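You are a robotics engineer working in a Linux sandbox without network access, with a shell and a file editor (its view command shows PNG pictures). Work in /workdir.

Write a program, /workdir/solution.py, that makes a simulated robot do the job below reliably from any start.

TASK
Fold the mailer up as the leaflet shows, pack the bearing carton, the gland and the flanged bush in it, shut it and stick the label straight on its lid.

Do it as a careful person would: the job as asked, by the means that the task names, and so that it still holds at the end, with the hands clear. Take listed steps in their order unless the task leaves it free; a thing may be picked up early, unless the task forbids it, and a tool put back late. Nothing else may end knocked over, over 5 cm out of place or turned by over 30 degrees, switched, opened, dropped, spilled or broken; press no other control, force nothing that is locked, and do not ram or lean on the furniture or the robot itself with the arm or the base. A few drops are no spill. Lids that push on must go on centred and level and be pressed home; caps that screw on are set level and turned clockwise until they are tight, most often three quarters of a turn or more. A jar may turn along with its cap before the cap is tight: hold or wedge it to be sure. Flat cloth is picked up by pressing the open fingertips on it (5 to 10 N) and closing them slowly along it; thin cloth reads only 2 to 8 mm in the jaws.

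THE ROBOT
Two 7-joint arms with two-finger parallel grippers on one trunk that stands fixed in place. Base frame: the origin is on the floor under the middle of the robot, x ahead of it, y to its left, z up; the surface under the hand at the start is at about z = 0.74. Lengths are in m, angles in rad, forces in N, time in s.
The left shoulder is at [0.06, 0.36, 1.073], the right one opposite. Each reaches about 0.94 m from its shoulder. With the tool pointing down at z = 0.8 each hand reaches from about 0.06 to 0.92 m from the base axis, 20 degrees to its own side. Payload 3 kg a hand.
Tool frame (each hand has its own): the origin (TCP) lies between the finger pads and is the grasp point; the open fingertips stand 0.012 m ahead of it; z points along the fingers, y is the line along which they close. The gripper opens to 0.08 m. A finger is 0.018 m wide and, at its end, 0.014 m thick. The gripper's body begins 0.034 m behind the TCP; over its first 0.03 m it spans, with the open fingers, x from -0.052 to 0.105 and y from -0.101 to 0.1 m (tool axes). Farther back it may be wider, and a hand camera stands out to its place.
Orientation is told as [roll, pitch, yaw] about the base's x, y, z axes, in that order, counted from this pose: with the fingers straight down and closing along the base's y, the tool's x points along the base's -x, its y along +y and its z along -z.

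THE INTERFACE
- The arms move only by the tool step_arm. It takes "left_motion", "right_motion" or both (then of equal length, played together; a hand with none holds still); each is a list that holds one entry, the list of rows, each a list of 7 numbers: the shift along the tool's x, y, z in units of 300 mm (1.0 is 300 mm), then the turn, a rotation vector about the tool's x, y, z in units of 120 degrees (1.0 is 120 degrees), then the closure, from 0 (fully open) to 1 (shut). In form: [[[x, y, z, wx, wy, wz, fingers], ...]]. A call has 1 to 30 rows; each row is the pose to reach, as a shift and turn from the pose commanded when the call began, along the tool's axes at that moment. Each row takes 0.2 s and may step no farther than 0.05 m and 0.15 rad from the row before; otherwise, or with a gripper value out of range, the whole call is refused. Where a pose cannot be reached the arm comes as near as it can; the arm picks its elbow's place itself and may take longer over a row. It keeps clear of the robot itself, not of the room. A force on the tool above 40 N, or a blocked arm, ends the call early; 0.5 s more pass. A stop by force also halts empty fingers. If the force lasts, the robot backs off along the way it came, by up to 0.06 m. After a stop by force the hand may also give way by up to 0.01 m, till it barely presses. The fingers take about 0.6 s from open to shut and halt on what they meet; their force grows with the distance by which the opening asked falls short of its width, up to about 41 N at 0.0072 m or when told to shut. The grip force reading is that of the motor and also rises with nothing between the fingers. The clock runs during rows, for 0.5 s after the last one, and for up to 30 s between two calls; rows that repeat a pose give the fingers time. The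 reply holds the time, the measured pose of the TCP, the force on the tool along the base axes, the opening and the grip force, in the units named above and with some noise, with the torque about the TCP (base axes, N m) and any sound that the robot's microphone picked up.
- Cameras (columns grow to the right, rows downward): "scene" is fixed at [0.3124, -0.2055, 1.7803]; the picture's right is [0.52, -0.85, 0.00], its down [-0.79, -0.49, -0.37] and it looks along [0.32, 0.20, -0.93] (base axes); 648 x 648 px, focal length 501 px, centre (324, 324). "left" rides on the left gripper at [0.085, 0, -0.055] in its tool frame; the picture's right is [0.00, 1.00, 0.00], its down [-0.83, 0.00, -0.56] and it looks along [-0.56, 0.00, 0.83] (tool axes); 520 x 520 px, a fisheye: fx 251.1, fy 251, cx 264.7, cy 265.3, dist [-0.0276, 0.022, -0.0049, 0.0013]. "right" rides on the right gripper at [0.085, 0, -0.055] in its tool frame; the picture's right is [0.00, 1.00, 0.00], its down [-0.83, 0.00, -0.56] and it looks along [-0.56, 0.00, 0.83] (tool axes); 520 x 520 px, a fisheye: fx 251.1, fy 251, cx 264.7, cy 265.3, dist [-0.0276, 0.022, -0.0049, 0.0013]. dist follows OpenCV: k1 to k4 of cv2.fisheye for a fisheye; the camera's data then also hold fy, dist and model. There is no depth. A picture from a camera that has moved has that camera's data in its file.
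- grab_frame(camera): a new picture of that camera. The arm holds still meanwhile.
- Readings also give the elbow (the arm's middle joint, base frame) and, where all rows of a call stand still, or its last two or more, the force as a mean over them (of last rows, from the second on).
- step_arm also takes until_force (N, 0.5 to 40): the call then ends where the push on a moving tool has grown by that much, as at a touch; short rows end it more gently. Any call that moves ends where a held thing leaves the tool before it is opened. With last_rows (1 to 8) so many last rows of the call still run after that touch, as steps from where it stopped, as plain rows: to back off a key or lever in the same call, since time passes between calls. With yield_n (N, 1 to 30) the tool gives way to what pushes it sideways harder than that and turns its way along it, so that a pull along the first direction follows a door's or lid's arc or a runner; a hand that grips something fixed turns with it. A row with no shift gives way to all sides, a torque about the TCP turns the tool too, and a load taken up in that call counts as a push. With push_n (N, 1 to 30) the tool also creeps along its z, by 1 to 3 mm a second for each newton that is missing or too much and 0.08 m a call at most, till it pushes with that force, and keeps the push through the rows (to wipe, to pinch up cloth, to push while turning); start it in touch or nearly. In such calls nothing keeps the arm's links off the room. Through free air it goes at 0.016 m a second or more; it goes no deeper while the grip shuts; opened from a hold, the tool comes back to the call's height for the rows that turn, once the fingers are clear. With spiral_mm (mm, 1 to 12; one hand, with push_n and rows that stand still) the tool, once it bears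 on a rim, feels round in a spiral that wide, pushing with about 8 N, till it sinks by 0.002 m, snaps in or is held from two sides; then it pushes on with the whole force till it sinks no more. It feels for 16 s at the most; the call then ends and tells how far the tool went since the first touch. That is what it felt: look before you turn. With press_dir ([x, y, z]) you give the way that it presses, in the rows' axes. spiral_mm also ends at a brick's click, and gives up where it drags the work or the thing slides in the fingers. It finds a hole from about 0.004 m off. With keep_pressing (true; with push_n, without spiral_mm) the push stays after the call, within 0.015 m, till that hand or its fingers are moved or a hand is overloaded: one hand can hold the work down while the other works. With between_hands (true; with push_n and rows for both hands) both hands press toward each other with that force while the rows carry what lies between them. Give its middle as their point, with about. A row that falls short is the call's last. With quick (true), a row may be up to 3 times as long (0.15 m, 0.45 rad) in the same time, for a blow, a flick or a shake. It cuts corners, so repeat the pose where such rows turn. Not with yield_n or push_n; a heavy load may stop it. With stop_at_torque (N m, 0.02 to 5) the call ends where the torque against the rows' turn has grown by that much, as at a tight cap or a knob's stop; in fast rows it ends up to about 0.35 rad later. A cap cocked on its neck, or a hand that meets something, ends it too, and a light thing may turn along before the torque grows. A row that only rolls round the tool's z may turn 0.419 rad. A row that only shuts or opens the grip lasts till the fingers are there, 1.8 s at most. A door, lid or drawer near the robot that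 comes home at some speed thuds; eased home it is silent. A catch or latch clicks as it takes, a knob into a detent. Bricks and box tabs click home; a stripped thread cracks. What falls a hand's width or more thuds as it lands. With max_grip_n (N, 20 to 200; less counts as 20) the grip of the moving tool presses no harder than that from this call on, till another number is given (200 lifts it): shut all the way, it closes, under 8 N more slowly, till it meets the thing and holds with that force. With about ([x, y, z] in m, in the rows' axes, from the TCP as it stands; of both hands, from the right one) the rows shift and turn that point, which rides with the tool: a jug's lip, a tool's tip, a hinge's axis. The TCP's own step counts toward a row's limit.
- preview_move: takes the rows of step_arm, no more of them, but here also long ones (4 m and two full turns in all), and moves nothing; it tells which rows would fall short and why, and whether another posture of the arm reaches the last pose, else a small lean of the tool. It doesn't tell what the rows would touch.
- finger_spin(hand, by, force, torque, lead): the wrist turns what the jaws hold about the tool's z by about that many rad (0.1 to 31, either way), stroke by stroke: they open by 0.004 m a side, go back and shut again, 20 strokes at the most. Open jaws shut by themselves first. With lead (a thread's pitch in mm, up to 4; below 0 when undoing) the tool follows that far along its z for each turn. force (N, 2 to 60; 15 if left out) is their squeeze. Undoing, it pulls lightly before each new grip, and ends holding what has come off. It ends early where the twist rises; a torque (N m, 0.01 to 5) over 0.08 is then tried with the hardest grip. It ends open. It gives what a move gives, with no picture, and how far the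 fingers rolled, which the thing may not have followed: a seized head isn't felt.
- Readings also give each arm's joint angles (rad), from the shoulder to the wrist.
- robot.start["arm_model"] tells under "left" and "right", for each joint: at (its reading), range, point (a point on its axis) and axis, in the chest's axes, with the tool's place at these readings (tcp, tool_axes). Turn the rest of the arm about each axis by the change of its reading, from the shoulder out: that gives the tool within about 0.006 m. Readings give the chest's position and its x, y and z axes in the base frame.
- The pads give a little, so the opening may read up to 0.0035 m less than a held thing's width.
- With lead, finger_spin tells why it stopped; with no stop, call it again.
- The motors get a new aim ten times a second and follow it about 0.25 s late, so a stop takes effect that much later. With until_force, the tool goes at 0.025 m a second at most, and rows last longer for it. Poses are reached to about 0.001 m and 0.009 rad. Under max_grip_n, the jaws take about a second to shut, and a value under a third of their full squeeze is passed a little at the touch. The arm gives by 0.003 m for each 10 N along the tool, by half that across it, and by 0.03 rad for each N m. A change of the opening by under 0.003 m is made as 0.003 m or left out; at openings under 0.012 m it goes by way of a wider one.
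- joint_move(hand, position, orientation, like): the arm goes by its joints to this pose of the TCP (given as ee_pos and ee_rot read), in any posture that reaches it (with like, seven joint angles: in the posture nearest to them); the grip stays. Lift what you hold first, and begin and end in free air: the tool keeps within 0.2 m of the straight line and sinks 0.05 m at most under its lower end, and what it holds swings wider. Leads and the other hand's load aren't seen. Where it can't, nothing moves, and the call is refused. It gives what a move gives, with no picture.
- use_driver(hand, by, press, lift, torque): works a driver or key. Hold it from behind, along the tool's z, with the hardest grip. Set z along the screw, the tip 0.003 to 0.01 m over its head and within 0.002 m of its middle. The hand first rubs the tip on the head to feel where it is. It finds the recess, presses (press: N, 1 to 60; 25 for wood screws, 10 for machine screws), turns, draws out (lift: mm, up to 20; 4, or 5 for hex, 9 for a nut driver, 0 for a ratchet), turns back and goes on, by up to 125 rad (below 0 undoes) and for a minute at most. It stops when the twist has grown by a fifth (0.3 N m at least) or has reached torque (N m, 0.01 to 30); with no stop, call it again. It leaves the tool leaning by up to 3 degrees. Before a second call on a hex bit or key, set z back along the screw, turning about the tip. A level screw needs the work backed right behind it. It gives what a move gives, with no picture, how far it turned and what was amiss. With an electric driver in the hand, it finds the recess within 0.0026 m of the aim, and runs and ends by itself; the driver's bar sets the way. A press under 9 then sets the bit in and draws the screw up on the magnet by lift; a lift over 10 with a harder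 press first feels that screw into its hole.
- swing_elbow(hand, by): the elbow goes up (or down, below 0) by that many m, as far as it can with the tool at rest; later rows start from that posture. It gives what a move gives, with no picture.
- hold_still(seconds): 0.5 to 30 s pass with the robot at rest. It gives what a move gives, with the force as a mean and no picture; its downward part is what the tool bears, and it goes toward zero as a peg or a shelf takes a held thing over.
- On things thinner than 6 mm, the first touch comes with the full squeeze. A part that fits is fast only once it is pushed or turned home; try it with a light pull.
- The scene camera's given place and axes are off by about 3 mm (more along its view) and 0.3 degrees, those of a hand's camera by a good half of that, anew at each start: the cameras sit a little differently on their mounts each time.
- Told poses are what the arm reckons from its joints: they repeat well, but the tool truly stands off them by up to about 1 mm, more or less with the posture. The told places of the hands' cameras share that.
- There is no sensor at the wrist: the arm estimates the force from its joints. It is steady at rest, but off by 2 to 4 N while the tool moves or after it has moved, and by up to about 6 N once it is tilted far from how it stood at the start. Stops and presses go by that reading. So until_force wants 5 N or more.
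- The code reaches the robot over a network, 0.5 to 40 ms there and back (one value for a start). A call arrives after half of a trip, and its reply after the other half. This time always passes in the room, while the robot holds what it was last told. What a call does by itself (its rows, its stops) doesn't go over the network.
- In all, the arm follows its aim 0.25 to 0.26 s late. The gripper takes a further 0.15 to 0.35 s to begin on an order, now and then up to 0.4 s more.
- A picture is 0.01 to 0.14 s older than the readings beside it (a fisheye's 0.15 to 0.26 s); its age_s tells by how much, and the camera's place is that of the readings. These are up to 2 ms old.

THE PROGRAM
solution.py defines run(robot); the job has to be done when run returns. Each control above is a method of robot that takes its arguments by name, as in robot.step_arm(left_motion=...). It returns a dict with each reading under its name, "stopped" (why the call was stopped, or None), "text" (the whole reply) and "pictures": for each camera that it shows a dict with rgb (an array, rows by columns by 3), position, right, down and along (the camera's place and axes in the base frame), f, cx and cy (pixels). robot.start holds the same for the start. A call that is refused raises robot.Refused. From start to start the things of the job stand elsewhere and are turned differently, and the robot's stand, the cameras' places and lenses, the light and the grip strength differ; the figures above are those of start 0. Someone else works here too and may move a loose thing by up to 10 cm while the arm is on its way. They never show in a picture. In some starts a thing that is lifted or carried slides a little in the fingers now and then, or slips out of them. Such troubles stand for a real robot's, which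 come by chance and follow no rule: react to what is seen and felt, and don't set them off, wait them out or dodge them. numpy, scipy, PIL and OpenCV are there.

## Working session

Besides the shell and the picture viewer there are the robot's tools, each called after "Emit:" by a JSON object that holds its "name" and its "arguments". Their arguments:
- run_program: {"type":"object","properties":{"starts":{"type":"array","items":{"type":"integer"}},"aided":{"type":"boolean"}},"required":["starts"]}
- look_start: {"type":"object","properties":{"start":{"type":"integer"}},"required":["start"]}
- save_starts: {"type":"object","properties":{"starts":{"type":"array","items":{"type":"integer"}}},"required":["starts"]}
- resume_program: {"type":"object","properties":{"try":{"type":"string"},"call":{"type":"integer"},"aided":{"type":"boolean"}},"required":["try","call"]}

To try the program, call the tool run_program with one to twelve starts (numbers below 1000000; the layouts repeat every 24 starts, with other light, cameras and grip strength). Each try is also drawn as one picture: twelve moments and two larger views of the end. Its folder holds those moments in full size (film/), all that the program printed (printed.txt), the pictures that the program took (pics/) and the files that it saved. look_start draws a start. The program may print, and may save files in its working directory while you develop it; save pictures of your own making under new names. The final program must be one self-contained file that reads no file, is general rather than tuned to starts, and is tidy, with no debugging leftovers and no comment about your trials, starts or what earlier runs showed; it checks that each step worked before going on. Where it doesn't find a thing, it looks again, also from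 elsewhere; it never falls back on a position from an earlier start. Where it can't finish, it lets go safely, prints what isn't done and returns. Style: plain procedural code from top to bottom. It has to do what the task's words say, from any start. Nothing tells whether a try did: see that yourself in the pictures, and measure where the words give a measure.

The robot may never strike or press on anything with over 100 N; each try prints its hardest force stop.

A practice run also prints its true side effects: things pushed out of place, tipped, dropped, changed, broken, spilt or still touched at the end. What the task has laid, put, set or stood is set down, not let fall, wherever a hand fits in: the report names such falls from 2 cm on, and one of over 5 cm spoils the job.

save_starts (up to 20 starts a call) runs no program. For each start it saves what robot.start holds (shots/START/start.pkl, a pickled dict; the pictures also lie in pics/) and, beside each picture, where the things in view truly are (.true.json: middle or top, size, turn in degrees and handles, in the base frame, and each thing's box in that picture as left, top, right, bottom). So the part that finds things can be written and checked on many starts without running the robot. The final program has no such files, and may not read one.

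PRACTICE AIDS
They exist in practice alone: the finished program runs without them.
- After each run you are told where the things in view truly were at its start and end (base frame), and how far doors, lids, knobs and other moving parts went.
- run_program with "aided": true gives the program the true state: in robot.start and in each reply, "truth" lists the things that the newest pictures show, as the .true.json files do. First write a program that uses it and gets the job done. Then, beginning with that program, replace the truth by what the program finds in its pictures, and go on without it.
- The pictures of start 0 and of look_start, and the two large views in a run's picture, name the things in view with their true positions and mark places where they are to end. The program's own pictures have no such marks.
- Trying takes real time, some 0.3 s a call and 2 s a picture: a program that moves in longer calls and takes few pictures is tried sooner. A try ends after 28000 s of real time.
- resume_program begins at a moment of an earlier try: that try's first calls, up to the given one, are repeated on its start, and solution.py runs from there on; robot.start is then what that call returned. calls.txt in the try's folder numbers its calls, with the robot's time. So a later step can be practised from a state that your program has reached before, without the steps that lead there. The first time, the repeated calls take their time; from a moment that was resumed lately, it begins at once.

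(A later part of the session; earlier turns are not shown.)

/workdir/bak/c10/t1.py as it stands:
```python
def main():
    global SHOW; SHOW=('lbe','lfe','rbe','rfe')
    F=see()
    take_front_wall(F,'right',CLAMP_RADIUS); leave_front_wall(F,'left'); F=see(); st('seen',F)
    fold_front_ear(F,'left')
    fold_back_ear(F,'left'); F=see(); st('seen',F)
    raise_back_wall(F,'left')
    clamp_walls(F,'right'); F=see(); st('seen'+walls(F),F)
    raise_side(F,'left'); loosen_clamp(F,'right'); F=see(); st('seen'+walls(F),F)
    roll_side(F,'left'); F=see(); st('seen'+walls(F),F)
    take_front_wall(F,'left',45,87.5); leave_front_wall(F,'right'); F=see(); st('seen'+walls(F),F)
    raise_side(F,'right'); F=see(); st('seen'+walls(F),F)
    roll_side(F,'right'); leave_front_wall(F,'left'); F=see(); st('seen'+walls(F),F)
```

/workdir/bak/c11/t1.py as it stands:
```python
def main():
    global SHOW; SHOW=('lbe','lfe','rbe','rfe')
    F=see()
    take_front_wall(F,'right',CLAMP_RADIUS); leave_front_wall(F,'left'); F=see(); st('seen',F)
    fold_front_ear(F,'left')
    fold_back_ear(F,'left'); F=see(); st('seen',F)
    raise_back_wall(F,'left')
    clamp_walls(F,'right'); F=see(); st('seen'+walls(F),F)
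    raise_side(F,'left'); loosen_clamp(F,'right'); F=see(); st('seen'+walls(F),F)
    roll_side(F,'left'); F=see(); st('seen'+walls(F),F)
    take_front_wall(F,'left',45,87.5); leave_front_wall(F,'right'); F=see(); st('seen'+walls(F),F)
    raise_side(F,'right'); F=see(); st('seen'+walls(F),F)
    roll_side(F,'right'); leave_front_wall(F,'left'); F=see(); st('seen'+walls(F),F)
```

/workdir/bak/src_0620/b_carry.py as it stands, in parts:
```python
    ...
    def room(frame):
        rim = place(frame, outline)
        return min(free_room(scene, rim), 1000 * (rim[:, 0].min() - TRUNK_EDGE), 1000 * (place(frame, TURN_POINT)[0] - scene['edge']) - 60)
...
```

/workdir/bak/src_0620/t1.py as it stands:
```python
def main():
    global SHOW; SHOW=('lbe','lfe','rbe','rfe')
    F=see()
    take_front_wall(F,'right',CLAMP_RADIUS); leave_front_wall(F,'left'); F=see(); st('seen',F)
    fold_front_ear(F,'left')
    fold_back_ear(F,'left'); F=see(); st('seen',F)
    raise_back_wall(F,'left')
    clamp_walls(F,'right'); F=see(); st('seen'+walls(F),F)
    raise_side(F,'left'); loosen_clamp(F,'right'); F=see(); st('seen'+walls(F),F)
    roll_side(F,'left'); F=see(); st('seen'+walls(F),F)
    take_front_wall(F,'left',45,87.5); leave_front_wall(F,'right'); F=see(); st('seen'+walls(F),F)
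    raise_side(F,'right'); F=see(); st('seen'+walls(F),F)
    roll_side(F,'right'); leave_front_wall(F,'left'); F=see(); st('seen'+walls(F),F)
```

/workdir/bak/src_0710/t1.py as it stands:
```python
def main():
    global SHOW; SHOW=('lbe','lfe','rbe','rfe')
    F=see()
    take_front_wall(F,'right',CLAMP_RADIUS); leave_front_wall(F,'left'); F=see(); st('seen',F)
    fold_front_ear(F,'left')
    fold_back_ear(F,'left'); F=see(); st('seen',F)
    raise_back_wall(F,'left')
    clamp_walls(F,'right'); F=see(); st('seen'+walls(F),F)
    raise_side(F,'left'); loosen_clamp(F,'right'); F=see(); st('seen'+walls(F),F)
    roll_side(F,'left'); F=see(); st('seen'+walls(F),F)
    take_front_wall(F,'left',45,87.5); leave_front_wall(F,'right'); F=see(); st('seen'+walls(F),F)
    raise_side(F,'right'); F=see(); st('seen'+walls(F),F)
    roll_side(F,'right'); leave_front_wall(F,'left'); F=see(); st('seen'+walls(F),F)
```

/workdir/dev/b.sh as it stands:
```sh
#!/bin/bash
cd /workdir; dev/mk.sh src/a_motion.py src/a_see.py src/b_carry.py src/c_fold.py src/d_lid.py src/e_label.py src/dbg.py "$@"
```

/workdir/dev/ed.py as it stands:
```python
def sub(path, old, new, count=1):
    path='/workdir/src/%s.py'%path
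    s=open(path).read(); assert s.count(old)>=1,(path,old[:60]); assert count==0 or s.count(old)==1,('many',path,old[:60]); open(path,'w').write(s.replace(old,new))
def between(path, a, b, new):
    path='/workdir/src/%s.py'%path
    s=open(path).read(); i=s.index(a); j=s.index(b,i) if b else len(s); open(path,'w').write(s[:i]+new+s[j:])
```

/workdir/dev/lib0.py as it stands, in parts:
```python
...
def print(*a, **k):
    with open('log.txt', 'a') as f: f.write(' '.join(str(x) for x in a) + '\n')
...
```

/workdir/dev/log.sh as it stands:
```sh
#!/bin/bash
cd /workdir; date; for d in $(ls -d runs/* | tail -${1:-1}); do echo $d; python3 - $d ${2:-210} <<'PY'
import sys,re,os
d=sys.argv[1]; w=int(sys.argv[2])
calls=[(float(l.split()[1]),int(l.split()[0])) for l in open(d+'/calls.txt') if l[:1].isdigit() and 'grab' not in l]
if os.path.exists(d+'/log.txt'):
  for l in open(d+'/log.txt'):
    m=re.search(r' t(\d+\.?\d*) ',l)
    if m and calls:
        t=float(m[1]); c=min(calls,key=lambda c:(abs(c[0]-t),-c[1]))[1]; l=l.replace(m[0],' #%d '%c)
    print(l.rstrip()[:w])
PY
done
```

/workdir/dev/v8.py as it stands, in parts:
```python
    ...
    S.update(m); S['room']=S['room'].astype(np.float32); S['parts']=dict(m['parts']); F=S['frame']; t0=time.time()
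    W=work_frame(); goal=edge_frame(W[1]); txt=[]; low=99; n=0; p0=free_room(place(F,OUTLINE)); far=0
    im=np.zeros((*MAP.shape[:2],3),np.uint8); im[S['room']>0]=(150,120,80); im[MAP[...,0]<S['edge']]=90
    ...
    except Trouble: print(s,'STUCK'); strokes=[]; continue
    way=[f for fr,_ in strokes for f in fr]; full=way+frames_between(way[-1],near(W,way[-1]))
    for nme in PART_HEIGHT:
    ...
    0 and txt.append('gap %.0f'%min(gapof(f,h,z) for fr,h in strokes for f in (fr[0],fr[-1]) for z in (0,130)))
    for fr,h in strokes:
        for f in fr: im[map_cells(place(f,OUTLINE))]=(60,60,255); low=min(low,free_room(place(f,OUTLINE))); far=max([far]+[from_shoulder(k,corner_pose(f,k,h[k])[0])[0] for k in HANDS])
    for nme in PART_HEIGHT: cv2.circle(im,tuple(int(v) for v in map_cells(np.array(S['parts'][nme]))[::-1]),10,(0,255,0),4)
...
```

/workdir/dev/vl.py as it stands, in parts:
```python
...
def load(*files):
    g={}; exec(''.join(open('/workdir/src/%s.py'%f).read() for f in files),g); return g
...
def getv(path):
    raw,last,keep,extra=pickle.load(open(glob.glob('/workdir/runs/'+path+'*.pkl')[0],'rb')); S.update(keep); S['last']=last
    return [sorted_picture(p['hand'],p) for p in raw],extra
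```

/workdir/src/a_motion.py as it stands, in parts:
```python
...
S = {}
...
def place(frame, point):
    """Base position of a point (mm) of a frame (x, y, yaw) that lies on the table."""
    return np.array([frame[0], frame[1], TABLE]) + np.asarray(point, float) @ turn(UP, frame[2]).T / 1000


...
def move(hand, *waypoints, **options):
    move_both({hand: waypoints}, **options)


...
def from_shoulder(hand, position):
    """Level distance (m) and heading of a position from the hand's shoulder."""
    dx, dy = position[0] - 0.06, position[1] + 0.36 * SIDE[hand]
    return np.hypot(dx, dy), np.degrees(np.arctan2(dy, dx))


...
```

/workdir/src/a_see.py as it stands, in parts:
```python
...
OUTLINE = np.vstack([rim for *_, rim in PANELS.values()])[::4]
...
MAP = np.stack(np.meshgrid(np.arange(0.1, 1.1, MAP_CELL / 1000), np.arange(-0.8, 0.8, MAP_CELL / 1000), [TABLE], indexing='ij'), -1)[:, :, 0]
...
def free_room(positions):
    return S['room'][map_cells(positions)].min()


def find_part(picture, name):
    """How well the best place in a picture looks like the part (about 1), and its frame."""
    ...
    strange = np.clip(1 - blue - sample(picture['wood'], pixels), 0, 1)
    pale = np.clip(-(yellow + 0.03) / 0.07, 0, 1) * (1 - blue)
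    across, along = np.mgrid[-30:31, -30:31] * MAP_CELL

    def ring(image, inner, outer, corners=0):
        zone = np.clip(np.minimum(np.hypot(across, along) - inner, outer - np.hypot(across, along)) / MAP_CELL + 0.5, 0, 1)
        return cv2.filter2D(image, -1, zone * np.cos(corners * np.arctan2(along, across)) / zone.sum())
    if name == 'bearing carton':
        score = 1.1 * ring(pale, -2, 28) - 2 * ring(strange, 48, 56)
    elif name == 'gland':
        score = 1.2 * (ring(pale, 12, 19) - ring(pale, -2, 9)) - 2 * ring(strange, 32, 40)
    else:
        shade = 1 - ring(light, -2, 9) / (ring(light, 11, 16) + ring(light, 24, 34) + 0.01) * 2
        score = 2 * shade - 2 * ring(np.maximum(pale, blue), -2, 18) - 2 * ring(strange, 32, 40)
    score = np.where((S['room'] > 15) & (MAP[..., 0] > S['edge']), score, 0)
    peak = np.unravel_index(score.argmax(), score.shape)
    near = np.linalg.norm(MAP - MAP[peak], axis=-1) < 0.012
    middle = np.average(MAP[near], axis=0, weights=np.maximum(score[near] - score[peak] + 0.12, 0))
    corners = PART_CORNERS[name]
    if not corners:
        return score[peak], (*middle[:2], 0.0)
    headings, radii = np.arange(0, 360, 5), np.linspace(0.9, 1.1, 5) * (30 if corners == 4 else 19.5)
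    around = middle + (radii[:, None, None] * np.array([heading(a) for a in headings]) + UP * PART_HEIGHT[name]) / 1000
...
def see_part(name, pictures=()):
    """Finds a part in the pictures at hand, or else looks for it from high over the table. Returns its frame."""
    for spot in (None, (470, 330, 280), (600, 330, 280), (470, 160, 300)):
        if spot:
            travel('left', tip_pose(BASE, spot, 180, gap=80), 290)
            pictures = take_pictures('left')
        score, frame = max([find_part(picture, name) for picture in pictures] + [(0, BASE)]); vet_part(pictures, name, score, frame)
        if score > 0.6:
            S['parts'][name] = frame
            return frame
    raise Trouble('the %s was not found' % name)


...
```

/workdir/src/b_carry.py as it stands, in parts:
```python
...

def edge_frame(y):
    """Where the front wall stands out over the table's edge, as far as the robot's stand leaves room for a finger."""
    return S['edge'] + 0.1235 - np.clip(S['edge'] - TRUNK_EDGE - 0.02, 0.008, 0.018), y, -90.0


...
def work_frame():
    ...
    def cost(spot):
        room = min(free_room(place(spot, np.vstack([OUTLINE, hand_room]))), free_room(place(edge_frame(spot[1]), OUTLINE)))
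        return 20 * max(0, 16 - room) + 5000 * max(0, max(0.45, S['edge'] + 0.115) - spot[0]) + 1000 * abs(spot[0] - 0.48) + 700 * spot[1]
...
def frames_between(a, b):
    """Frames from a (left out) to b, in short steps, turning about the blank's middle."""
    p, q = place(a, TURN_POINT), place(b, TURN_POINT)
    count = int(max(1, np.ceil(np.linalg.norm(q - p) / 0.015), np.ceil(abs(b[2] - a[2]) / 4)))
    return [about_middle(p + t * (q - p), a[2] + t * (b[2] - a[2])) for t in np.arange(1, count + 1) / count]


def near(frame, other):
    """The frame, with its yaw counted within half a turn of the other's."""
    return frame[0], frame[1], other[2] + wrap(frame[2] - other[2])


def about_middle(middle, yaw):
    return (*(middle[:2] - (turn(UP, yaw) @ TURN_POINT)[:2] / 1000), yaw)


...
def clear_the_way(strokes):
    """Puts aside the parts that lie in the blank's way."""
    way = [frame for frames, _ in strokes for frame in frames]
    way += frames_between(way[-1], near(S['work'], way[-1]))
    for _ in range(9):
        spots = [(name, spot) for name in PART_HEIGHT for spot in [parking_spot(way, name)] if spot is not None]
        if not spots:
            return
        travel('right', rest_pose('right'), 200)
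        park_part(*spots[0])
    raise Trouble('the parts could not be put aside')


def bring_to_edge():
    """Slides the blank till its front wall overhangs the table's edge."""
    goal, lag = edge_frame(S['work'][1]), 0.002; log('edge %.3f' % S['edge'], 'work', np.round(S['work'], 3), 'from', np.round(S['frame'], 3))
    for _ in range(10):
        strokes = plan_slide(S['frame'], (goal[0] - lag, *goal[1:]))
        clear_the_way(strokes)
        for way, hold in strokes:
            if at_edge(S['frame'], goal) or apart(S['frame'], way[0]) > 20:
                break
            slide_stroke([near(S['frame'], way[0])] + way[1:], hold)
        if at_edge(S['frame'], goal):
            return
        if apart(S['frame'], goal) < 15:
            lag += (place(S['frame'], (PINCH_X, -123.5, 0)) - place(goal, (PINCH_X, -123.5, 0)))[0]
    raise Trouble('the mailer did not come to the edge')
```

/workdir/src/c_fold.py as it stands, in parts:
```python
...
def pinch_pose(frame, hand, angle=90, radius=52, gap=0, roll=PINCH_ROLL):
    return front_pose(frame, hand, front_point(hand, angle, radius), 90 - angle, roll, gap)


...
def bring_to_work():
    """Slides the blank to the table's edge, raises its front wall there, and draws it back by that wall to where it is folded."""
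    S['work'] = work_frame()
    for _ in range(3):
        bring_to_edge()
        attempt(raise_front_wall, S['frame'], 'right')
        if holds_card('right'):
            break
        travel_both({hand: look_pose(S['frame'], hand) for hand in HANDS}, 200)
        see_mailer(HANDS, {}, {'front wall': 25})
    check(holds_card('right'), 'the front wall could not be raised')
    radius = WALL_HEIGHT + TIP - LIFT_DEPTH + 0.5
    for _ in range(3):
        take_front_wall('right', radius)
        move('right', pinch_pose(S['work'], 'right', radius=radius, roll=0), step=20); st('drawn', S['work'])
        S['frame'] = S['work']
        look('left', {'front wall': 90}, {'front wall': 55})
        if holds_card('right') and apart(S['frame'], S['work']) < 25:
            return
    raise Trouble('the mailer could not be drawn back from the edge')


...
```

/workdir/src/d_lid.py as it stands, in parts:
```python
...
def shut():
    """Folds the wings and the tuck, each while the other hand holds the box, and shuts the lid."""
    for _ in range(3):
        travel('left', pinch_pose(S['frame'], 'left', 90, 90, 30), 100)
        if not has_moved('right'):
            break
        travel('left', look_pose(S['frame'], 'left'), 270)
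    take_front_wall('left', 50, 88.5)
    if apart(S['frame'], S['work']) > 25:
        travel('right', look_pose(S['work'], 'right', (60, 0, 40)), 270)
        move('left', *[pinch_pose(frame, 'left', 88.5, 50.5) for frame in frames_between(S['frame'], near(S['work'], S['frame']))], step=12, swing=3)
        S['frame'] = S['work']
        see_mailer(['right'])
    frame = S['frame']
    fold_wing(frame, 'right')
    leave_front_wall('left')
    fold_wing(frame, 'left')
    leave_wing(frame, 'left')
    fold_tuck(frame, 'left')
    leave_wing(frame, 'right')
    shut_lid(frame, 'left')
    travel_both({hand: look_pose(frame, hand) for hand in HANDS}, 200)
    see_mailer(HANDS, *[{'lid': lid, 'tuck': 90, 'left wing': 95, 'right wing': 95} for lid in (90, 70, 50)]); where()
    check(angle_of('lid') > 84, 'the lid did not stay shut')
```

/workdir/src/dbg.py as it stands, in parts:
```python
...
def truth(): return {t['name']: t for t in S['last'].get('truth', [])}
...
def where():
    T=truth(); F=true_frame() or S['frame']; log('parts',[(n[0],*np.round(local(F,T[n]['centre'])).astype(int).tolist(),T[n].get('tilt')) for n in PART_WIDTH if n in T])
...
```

View /workdir/dev/m.png

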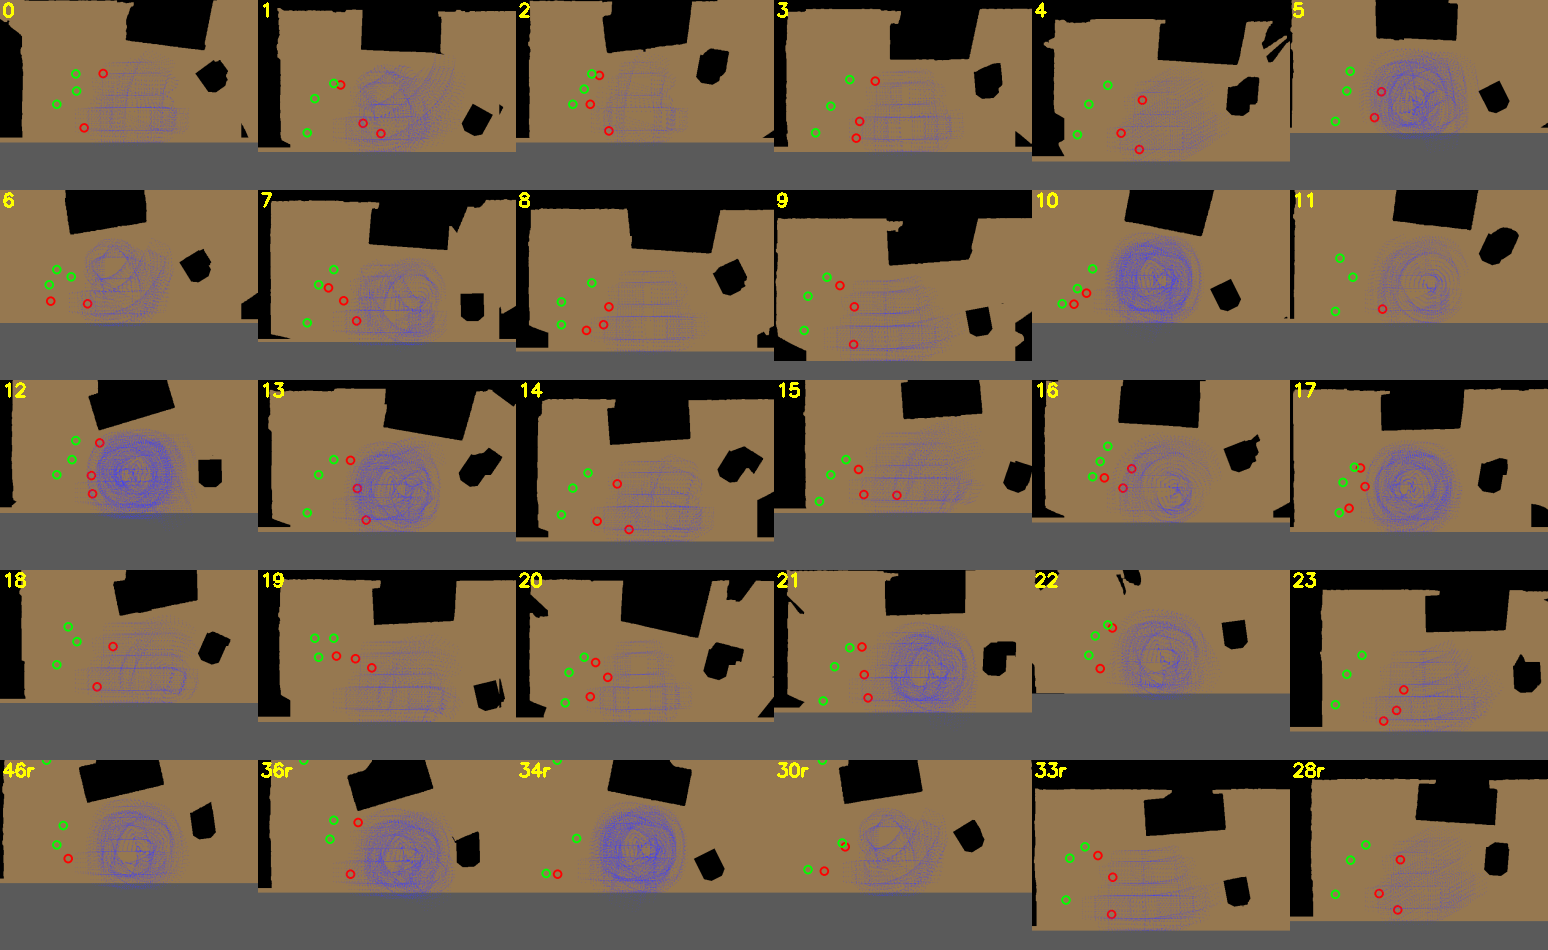

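```bash
cd /workdir && for r in 098_start46 098_start36 098_start34 098_start30 099_start29; do echo $r; grep -E "^v0[2-7] " runs/$r/log.txt | cut -c1-120; done; python3 - <<'E'
import sys; sys.path.insert(0,'dev')
from ed import *
sub('b_carry','def edge_frame(y):','def edge_frame():')
sub('b_carry',"0.008, 0.018), y, -90.0","0.008, 0.018), 0.09, -90.0")
sub('b_carry',"room = min(free_room(place(spot, np.vstack([OUTLINE, hand_room]))), free_room(place(edge_frame(spot[1]), OUTLINE)))","room = free_room(place(spot, np.vstack([OUTLINE, hand_room])))")
sub('b_carry',"edge_frame(S['work'][1]), 0.002","edge_frame(), 0.002")
sub('b_carry',"way += frames_between(way[-1], near(S['work'], way[-1]))","way += way_to_work(way[-1])")
sub('b_carry','def about_middle(','''def way_to_work(frame):
    """Sideways first, and then away from the robot, so as to pass the leaflet."""
    beside = near((frame[0], *S['work'][1:]), frame)
    return frames_between(frame, beside) + frames_between(beside, near(S['work'], frame))


def about_middle(''')
sub('c_fold',"move('right', pinch_pose(S['work'], 'right', radius=radius, roll=0), step=20)","move('right', *[pinch_pose(frame, 'right', radius=radius, roll=0) for frame in way_to_work(S['frame'])], step=20)")
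sub('d_lid',"for frame in frames_between(S['frame'], near(S['work'], S['frame']))]","for frame in way_to_work(S['frame'])]")
s=open('dev/v8.py').read()
s=s.replace("goal=edge_frame(W[1])","S['work']=W; goal=edge_frame()").replace("full=way+frames_between(way[-1],near(W,way[-1]))","full=way+way_to_work(way[-1])").replace("for fr,h in strokes:\n        for f in fr:","low=min(free_room(place(f,OUTLINE)) for f in full[6:])\n    for fr,h in strokes:\n        for f in fr:").replace("low=min(low,free_room(place(f,OUTLINE))); ","")
open('dev/v8.py','w').write(s)
E
python3 dev/v8.py | cut -c1-130
```

```text
098_start46
v02 label 1.00 [  0.727  -0.354 -82.516] err(0.3 -0.6 -0.5)
v03 bearing carton 1.04 [ 0.754  0.386 43.141] err(0.6 0.3 -1) tilt 0
v04 gland 1.12 [ 0.579  0.361 27.512] err(0.2 0.9 -0) tilt 0
v05 flanged bush 1.63 [1.097 0.475 0.   ] err(304.4 179.0 0) tilt 0
098_start36
v02 label 1.00 [  0.579  -0.387 -89.06 ] err(-0.6 0.5 -0.1)
v03 bearing carton 1.06 [ 0.497  0.232 60.389] err(-1.9 0.5 -1) tilt 0
v04 gland 0.93 [ 0.77   0.192 28.831] err(1.1 -2.0 -1) tilt 0
v05 flanged bush 1.63 [1.097 0.479 0.   ] err(502.4 240.8 0) tilt 0
v06 bearing carton 1.04 [ 0.498  0.231 61.991] err(-0.6 -1.1 1) tilt 0
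v07 bearing carton 1.05 [ 0.683  0.339 88.324] err(0.6 -1.2 0) tilt 0
098_start34
v02 label 1.00 [  0.515  -0.318 -63.661] err(-0.2 0.8 0.3)
v03 bearing carton 0.98 [ 0.686  0.399 32.482] err(2.4 0.2 -2) tilt 0
v04 gland 0.97 [ 0.498  0.499 25.314] err(0.5 2.3 0) tilt 0
v05 flanged bush 1.61 [1.098 0.503 0.   ] err(542.8 71.8 0) tilt 0
v06 bearing carton 0.91 [ 0.687  0.4   32.976] err(2.9 1.0 -1) tilt 0
v07 bearing carton 0.92 [0.683 0.44  7.257] err(4.1 0.1 0) tilt 0
098_start30
v02 label 1.00 [  0.666  -0.328 -58.614] err(-0.1 0.8 -0.6)
v03 bearing carton 1.07 [ 0.514  0.454 60.502] err(-0.4 1.6 -2) tilt 0
v04 gland 1.04 [0.643 0.344 8.053] err(1.6 0.6 0) tilt 0
v05 flanged bush 1.62 [1.097 0.464 0.   ] err(596.3 205.1 0) tilt 0
v06 bearing carton 1.02 [ 0.516  0.452 62.328] err(1.7 -0.2 -1) tilt 0
v07 bearing carton 1.00 [ 0.522  0.541 21.442] err(0.9 0.7 0) tilt 0
099_start29
v02 label 1.00 [  0.556  -0.373 -63.687] err(-1.2 0.6 -0.7)
v03 bearing carton 1.07 [0.727 0.405 5.915] err(2.1 2.8 4) tilt 0
v04 gland 1.13 [ 0.617  0.238 -8.038] err(0.8 0.3 -0) tilt 0
v05 flanged bush 1.48 [1.098 0.513 0.   ] err(617.8 238.5 0) tilt 0
v06 gland 1.13 [ 0.617  0.238 -7.668] err(1.3 0.1 0) tilt 0
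v07 gland 1.11 [ 0.661  0.341 -1.707] err(1.1 0.1 0) tilt 0
0 edge 0.35 turn   25 work 0.480 0.09 room0 36 low 92 workroom 104 parks 2 far 0.560 0.3s plan 6.2 [18] over 0
1 edge 0.30 turn  -82 work 0.480 0.09 room0 2 low 52 workroom 52 parks 3 far 0.674 0.5s plan 9.1 [31] over 0
2 edge 0.35 turn   16 work 0.480 0.09 room0 2 low 50 workroom 50 parks 3 far 0.560 0.3s plan 6.1 [10] over 18
3 edge 0.30 turn  -12 work 0.470 0.09 room0 62 low 18 workroom 18 parks 3 far 0.492 0.4s plan 6.1 [15] over 0
4 edge 0.25 turn    1 work 0.465 0.09 room0 7 low 20 workroom 20 parks 3 far 0.541 0.4s plan 6.0 [17] over 0
5 edge 0.40 turn -188 work 0.520 0.10 room0 3 low 42 workroom 70 parks 2 far 0.785 1.2s plan 35.2 [41, 26] over 32
6 edge 0.40 turn  -67 work 0.515 0.12 room0 40 low 28 workroom 81 parks 2 far 0.796 0.4s plan 18.5 [23] over 16
7 edge 0.30 turn   65 work 0.480 0.09 room0 80 low 27 workroom 27 parks 3 far 0.732 0.5s plan 10.8 [30] over 16
8 edge 0.25 turn   -6 work 0.470 0.09 room0 104 low 18 workroom 18 parks 3 far 0.548 0.4s plan 6.0 [13] over 0
9 edge 0.20 turn  -14 work 0.465 0.22 room0 27 low 16 workroom 16 parks 3 far 0.509 0.4s plan 6.1 [16] over 0
10 edge 0.40 turn  201 work 0.515 0.16 room0 41 low 23 workroom 95 parks 2 far 0.785 1.1s plan 26.2 [35, 27] over 0
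11 edge 0.40 turn   68 work 0.515 0.09 room0 68 low 54 workroom 105 parks 1 far 0.715 0.3s plan 8.3 [23] over 0
12 edge 0.40 turn -208 work 0.515 0.09 room0 10 low 29 workroom 34 parks 3 far 0.791 1.4s plan 28.8 [40, 36] over 32
13 edge 0.30 turn  167 work 0.480 0.09 room0 18 low 39 workroom 67 parks 3 far 0.771 1.2s plan 19.7 [31, 21] over 0
14 edge 0.25 turn   28 work 0.450 0.09 room0 100 low 16 workroom 16 parks 3 far 0.625 0.4s plan 6.3 [22] over 0
15 edge 0.40 turn   30 work 0.515 0.09 room0 2 low 40 workroom 82 parks 3 far 0.671 0.4s plan 6.4 [25] over 0
16 edge 0.35 turn   76 work 0.480 0.09 room0 39 low 48 workroom 82 parks 3 far 0.707 0.5s plan 8.5 [25] over 0
17 edge 0.30 turn -155 work 0.480 0.11 room0 92 low 54 workroom 56 parks 3 far 0.722 1.1s plan 18.3 [27, 19] over 0
18 edge 0.40 turn   30 work 0.515 0.09 room0 10 low 40 workroom 48 parks 2 far 0.741 0.3s plan 6.3 [22] over -0
19 edge 0.30 turn   30 work 0.480 0.09 room0 65 low 32 workroom 32 parks 3 far 0.733 0.4s plan 8.2 [22] over 0
20 edge 0.30 turn   -7 work 0.480 0.11 room0 68 low 25 workroom 25 parks 3 far 0.456 0.3s plan 6.0 [8] over 18
21 edge 0.35 turn  135 work 0.480 0.09 room0 108 low 32 workroom 82 parks 3 far 0.765 0.7s plan 18.4 [25, 30] over 0
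22 edge 0.45 turn  119 work 0.565 0.09 room0 73 low 76 workroom 129 parks 2 far 0.822 0.5s plan 29.2 [7, 29] over 32
23 edge 0.25 turn  -22 work 0.480 0.10 room0 46 low 21 workroom 21 parks 3 far 0.572 0.4s plan 6.2 [22] over 0
46r edge 0.45 turn  119 work 0.570 0.09 room0 73 low 19 workroom 32 parks 1 far 0.822 0.4s plan 34.1 [8, 21, 11] over 32
36r edge 0.40 turn  152 work 0.520 0.09 room0 2 low 22 workroom 24 parks 2 far 0.815 1.1s plan 51.8 [15, 24, 16] over 32
34r edge 0.40 turn  201 work 0.520 0.16 room0 40 low 20 workroom 91 parks 1 far 0.787 1.0s plan 26.4 [35, 27] over 0
30r edge 0.40 turn  -67 work 0.520 0.12 room0 38 low 26 workroom 78 parks 2 far 0.797 0.4s plan 18.8 [23] over 16
33r edge 0.20 turn  -14 work 0.455 0.22 room0 27 low 20 workroom 20 parks 3 far 0.510 0.5s plan 6.1 [16] over -0
28r edge 0.25 turn    1 work 0.465 0.09 room0 7 low 20 workroom 20 parks 3 far 0.542 0.4s plan 6.0 [17] over 0
```

```bash
cd /workdir && python3 - <<'E'
import sys; sys.path.insert(0,'dev')
from ed import *
sub('a_see',"score = np.where((S['room'] > 15) & (MAP[..., 0] > S['edge']), score, 0)","score = np.where((S['room'] > 15) & (MAP[..., 0] > S['edge']) & (from_shoulder('left', MAP.T)[0].T < 0.88), score, 0)")
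E
cat > dev/v13.py <<'E'
exec(open('/workdir/dev/vl.py').read())
n=0; lo={}; sec={}
for run in sorted(sum([glob.glob('runs/'+a) for a in sys.argv[1:]],[])):
  if not glob.glob(run+'/room.npy'): continue
  for f in sorted(glob.glob('%s/v*_part.pkl'%run)):
    P,name=getv(f[5:-4]); t=truth().get(name); S['room']=np.load(run+'/room.npy').astype(np.float32)
    if not t or not P: continue
    sc,fr=max(find_part(p,name) for p in P); e=np.hypot(*(np.array(fr[:2])-t['centre'][:2]))*1000; n+=1
    lo[name]=min(lo.get(name,9),sc)
    if e>6 or sc<.8: print(f,name,'%.2f err %.0f'%(sc,e),np.round(fr,3),t['tilt'])
    keep_=S['room'].copy(); S['room'][np.linalg.norm(MAP[...,:2]-t['centre'][:2],axis=-1)<.045]=0
    s2,f2=max(find_part(p,name) for p in P); sec[name]=max(sec.get(name,0),s2)
    if s2>.6: print('   rival',f,name,'%.2f vs %.2f'%(s2,sc),np.round(f2,3))
print(n,lo,sec)
E
python3 dev/v13.py '098*' '100*' 099_start29
```

```text
   rival runs/098_start30/v05_part.pkl flanged bush 0.83 vs 1.41 [0.532 0.568 0.   ]
   rival runs/098_start30/v06_part.pkl bearing carton 0.64 vs 1.02 [0.655 0.498 3.825]
   rival runs/098_start30/v07_part.pkl bearing carton 0.65 vs 1.00 [ 0.578  0.677 46.889]
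   rival runs/098_start34/v05_part.pkl flanged bush 0.83 vs 1.43 [0.522 0.671 0.   ]
   rival runs/098_start34/v06_part.pkl bearing carton 0.66 vs 0.91 [ 0.716  0.541 59.556]
   rival runs/098_start34/v07_part.pkl bearing carton 0.68 vs 0.92 [ 0.773  0.558 35.984]
   rival runs/098_start36/v05_part.pkl flanged bush 0.83 vs 1.36 [0.527 0.519 0.   ]
   rival runs/098_start36/v06_part.pkl bearing carton 0.66 vs 1.04 [ 0.532  0.088 35.953]
   rival runs/098_start36/v07_part.pkl bearing carton 0.66 vs 1.05 [ 0.792  0.443 29.882]
   rival runs/098_start46/v05_part.pkl flanged bush 0.83 vs 1.23 [0.571 0.635 0.   ]
   rival runs/099_start29/v05_part.pkl flanged bush 0.83 vs 1.35 [0.535 0.587 0.   ]
   rival runs/100_start24/v05_part.pkl flanged bush 0.83 vs 1.38 [ 0.502 -0.33   0.   ]
   rival runs/100_start24/v06_part.pkl bearing carton 0.68 vs 1.05 [ 0.791  0.292 38.581]
   rival runs/100_start24/v07_part.pkl bearing carton 0.68 vs 1.05 [ 0.804  0.209 55.234]
   rival runs/100_start24/v27_part.pkl flanged bush 0.86 vs 1.25 [0.569 0.521 0.   ]
   rival runs/100_start24/v30_part.pkl bearing carton 0.67 vs 1.06 [ 0.801  0.21  57.114]
   rival runs/100_start26/v05_part.pkl flanged bush 0.83 vs 1.27 [ 0.492 -0.245  0.   ]
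   rival runs/100_start26/v06_part.pkl bearing carton 0.69 vs 1.04 [0.841 0.346 8.54 ]
   rival runs/100_start26/v07_part.pkl bearing carton 0.68 vs 1.03 [ 0.826  0.422 25.379]
   rival runs/100_start26/v10_part.pkl flanged bush 0.87 vs 1.24 [0.495 0.531 0.   ]
   rival runs/100_start26/v11_part.pkl flanged bush 0.87 vs 1.20 [0.576 0.563 0.   ]
   rival runs/100_start26/v29_part.pkl flanged bush 0.86 vs 1.21 [0.575 0.561 0.   ]
   rival runs/100_start26/v32_part.pkl bearing carton 0.66 vs 1.04 [ 0.824  0.421 26.273]
   rival runs/100_start28/v03_part.pkl bearing carton 0.63 vs 1.01 [ 0.395  0.247 33.023]
   rival runs/100_start28/v05_part.pkl flanged bush 0.83 vs 1.32 [0.374 0.524 0.   ]
   rival runs/100_start28/v06_part.pkl bearing carton 0.68 vs 1.03 [ 0.64   0.268 43.846]
   rival runs/100_start28/v07_part.pkl bearing carton 0.69 vs 1.05 [ 0.75   0.207 57.168]
   rival runs/100_start28/v10_part.pkl flanged bush 0.87 vs 1.37 [0.376 0.36  0.   ]
   rival runs/100_start28/v11_part.pkl flanged bush 0.86 vs 1.23 [0.412 0.388 0.   ]
   rival runs/100_start28/v29_part.pkl flanged bush 0.84 vs 1.32 [0.581 0.119 0.   ]
   rival runs/100_start28/v32_part.pkl bearing carton 0.68 vs 1.08 [ 0.745  0.21  56.69 ]
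   rival runs/100_start28/v33_part.pkl bearing carton 0.69 vs 1.06 [ 0.728  0.149 53.421]
   rival runs/100_start33/v05_part.pkl flanged bush 0.83 vs 1.43 [0.359 0.573 0.   ]
   rival runs/100_start33/v07_part.pkl bearing carton 0.63 vs 0.83 [ 0.461  0.434 21.83 ]
   rival runs/100_start33/v08_part.pkl flanged bush 0.86 vs 1.28 [0.443 0.513 0.   ]
   rival runs/100_start33/v09_part.pkl flanged bush 0.86 vs 1.38 [0.484 0.531 0.   ]
71 {'bearing carton': np.float32(0.82871574), 'gland': np.float32(0.92081654), 'flanged bush': np.float32(1.2026325)} {'bearing carton': np.float32(0.69412374), 'gland': np.float32(0.30334598), 'flanged bush': np.float32(0.8667884)}
```

```bash
cd /workdir && sed -i "s/if s2>.6: print(.*/if s2>.5: riv.append((name[0],round(float(s2),2),*[int(v) for v in project(max(P,key=lambda p:find_part(p,name)[0]),np.array([*f2[:2],.755]))]))/; s/^n=0;/riv=[]; n=0;/" dev/v13.py && echo "print(sorted(set(riv)))" >> dev/v13.py && python3 dev/v13.py '098*' '100*'
```

```text
66 {'bearing carton': np.float32(0.82871574), 'gland': np.float32(0.92081654), 'flanged bush': np.float32(1.2026325)} {'bearing carton': np.float32(0.69412374), 'gland': np.float32(0.28270763), 'flanged bush': np.float32(0.8667884)}
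[('b', 0.52, 220, 298), ('b', 0.55, 225, 274), ('b', 0.55, 465, 153), ('b', 0.56, 385, 364), ('b', 0.63, 142, 363), ('b', 0.63, 211, 287), ('b', 0.64, 384, 357), ('b', 0.65, 382, 358), ('b', 0.66, 146, 363), ('b', 0.66, 377, 360), ('b', 0.66, 378, 363), ('b', 0.67, 149, 358), ('b', 0.68, 149, 358), ('b', 0.68, 150, 360), ('b', 0.68, 376, 359), ('b', 0.68, 378, 357), ('b', 0.68, 378, 363), ('b', 0.68, 381, 359), ('b', 0.69, 150, 360), ('b', 0.69, 378, 363), ('f', 0.83, -2, 216), ('f', 0.83, -2, 217), ('f', 0.83, 521, 188), ('f', 0.83, 521, 189), ('f', 0.83, 521, 190), ('f', 0.83, 521, 193), ('f', 0.84, -5, 276), ('f', 0.86, 268, -14), ('f', 0.86, 524, 210), ('f', 0.86, 524, 212), ('f', 0.86, 524, 216), ('f', 0.86, 524, 233), ('f', 0.87, 524, 209), ('f', 0.87, 524, 211), ('f', 0.87, 524, 224)]
```

```bash
cd /workdir && python3 - <<'E'
import sys; sys.path.insert(0,'dev')
from ed import *
sub('a_see',"    score = np.where((S['room'] > 15) & (MAP[..., 0] > S['edge']) & (from_shoulder('left', MAP.T)[0].T < 0.88), score, 0)",
"""    column, row = (pixels - (picture['cx'], picture['cy'])).transpose(2, 0, 1)
    in_view = (np.hypot(column, row) < 238) & (row < np.where(np.abs(column) < 75, 140, 55))       # off the rim and the open fingers
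    score = np.where(in_view & (S['room'] > 15) & (MAP[..., 0] > S['edge']) & (from_shoulder('left', MAP.T)[0].T < 0.88), score, 0)""")
sub('a_see',"        if score > 0.6:\n            S['parts']","        if score > 0.7:\n            S['parts']")
E
python3 dev/v13.py '09[3-9]*' '100*'
```

```text
runs/095_start29/v08_part.pkl gland 0.63 err 3 [  0.716   0.248 -13.096] 0
140 {'bearing carton': np.float32(0.82871574), 'gland': np.float32(0.6316149), 'flanged bush': np.float32(0.9016828)} {'bearing carton': np.float32(0.654621), 'gland': np.float32(0.2826159), 'flanged bush': np.float32(0.35982847)}
[('b', 0.5, 319, 225), ('b', 0.52, 220, 298), ('b', 0.55, 225, 274), ('b', 0.55, 465, 153), ('b', 0.55, 465, 154), ('b', 0.59, 34, 307), ('b', 0.61, 233, 402), ('b', 0.63, 211, 287), ('b', 0.65, 212, 287)]
```

```bash
cd /workdir && python3 - <<'E'
import sys; sys.path.insert(0,'dev')
from ed import *
sub('a_see',"if score > 0.7:\n            S['parts']","if score > 0.6:\n            S['parts']")
sub('a_see',"score = 1.1 * ring(pale, -2, 28) - 2 * ring(strange, 48, 56)","score = 0.95 * ring(pale, -2, 28) - 1.7 * ring(strange, 48, 56)")
E
dev/b.sh; dev/log.sh 4 100 | grep -E "^runs|STAGE"
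```

```text
runs/100_start24
== STAGE done, 5 left #6 M(-0.4 0.1 -0.1)
== STAGE done, 4 left #64 M(-0.1 -0.2 -0.1)
== STAGE done, 3 left #172 M(0.4 -0.6 -0.4)
== STAGE done, 2 left #223 M(-0.5 0.0 -0.2)
runs/100_start26
== STAGE done, 5 left #7 M(1.2 -1.2 -0.1)
== STAGE done, 4 left #81 M(1.2 -1.4 -0.0)
== STAGE done, 3 left #189 M(0.5 -1.5 -0.3)
== STAGE done, 2 left #240 M(0.4 -1.0 -0.5)
runs/100_start28
== STAGE done, 5 left #7 M(-0.2 -0.2 -0.1)
== STAGE done, 4 left #80 M(-0.5 -0.2 -0.1)
== STAGE done, 3 left #191 M(-0.7 -0.7 -0.2)
runs/100_start33
== STAGE done, 5 left #6 M(-0.1 -0.1 0.0)
== STAGE done, 4 left #64 M(-0.3 -0.1 -0.1)
```

```bash
cd /workdir; ls; wc -l src/*.py; cat dev/b.sh; cat src/t1.py; ls runs | tail -5
```

```text
__pycache__
bak
dev
pics
runs
shots
solution.py
src
start0
  259 src/a_motion.py
  398 src/a_see.py
  266 src/b_carry.py
  304 src/c_fold.py
  141 src/d_lid.py
  124 src/dbg.py
  120 src/e_label.py
    1 src/t1.py
   29 src/t2.py
   14 src/t3.py
   21 src/t4.py
    9 src/t5.py
   18 src/t6.py
   10 src/t7.py
   10 src/t8.py
    7 src/t9.py
 1731 total
#!/bin/bash
cd /workdir; dev/mk.sh src/a_motion.py src/a_see.py src/b_carry.py src/c_fold.py src/d_lid.py src/e_label.py src/dbg.py "$@"
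STOP_AT=4
099_start46
100_start24
100_start26
100_start28
100_start33
```

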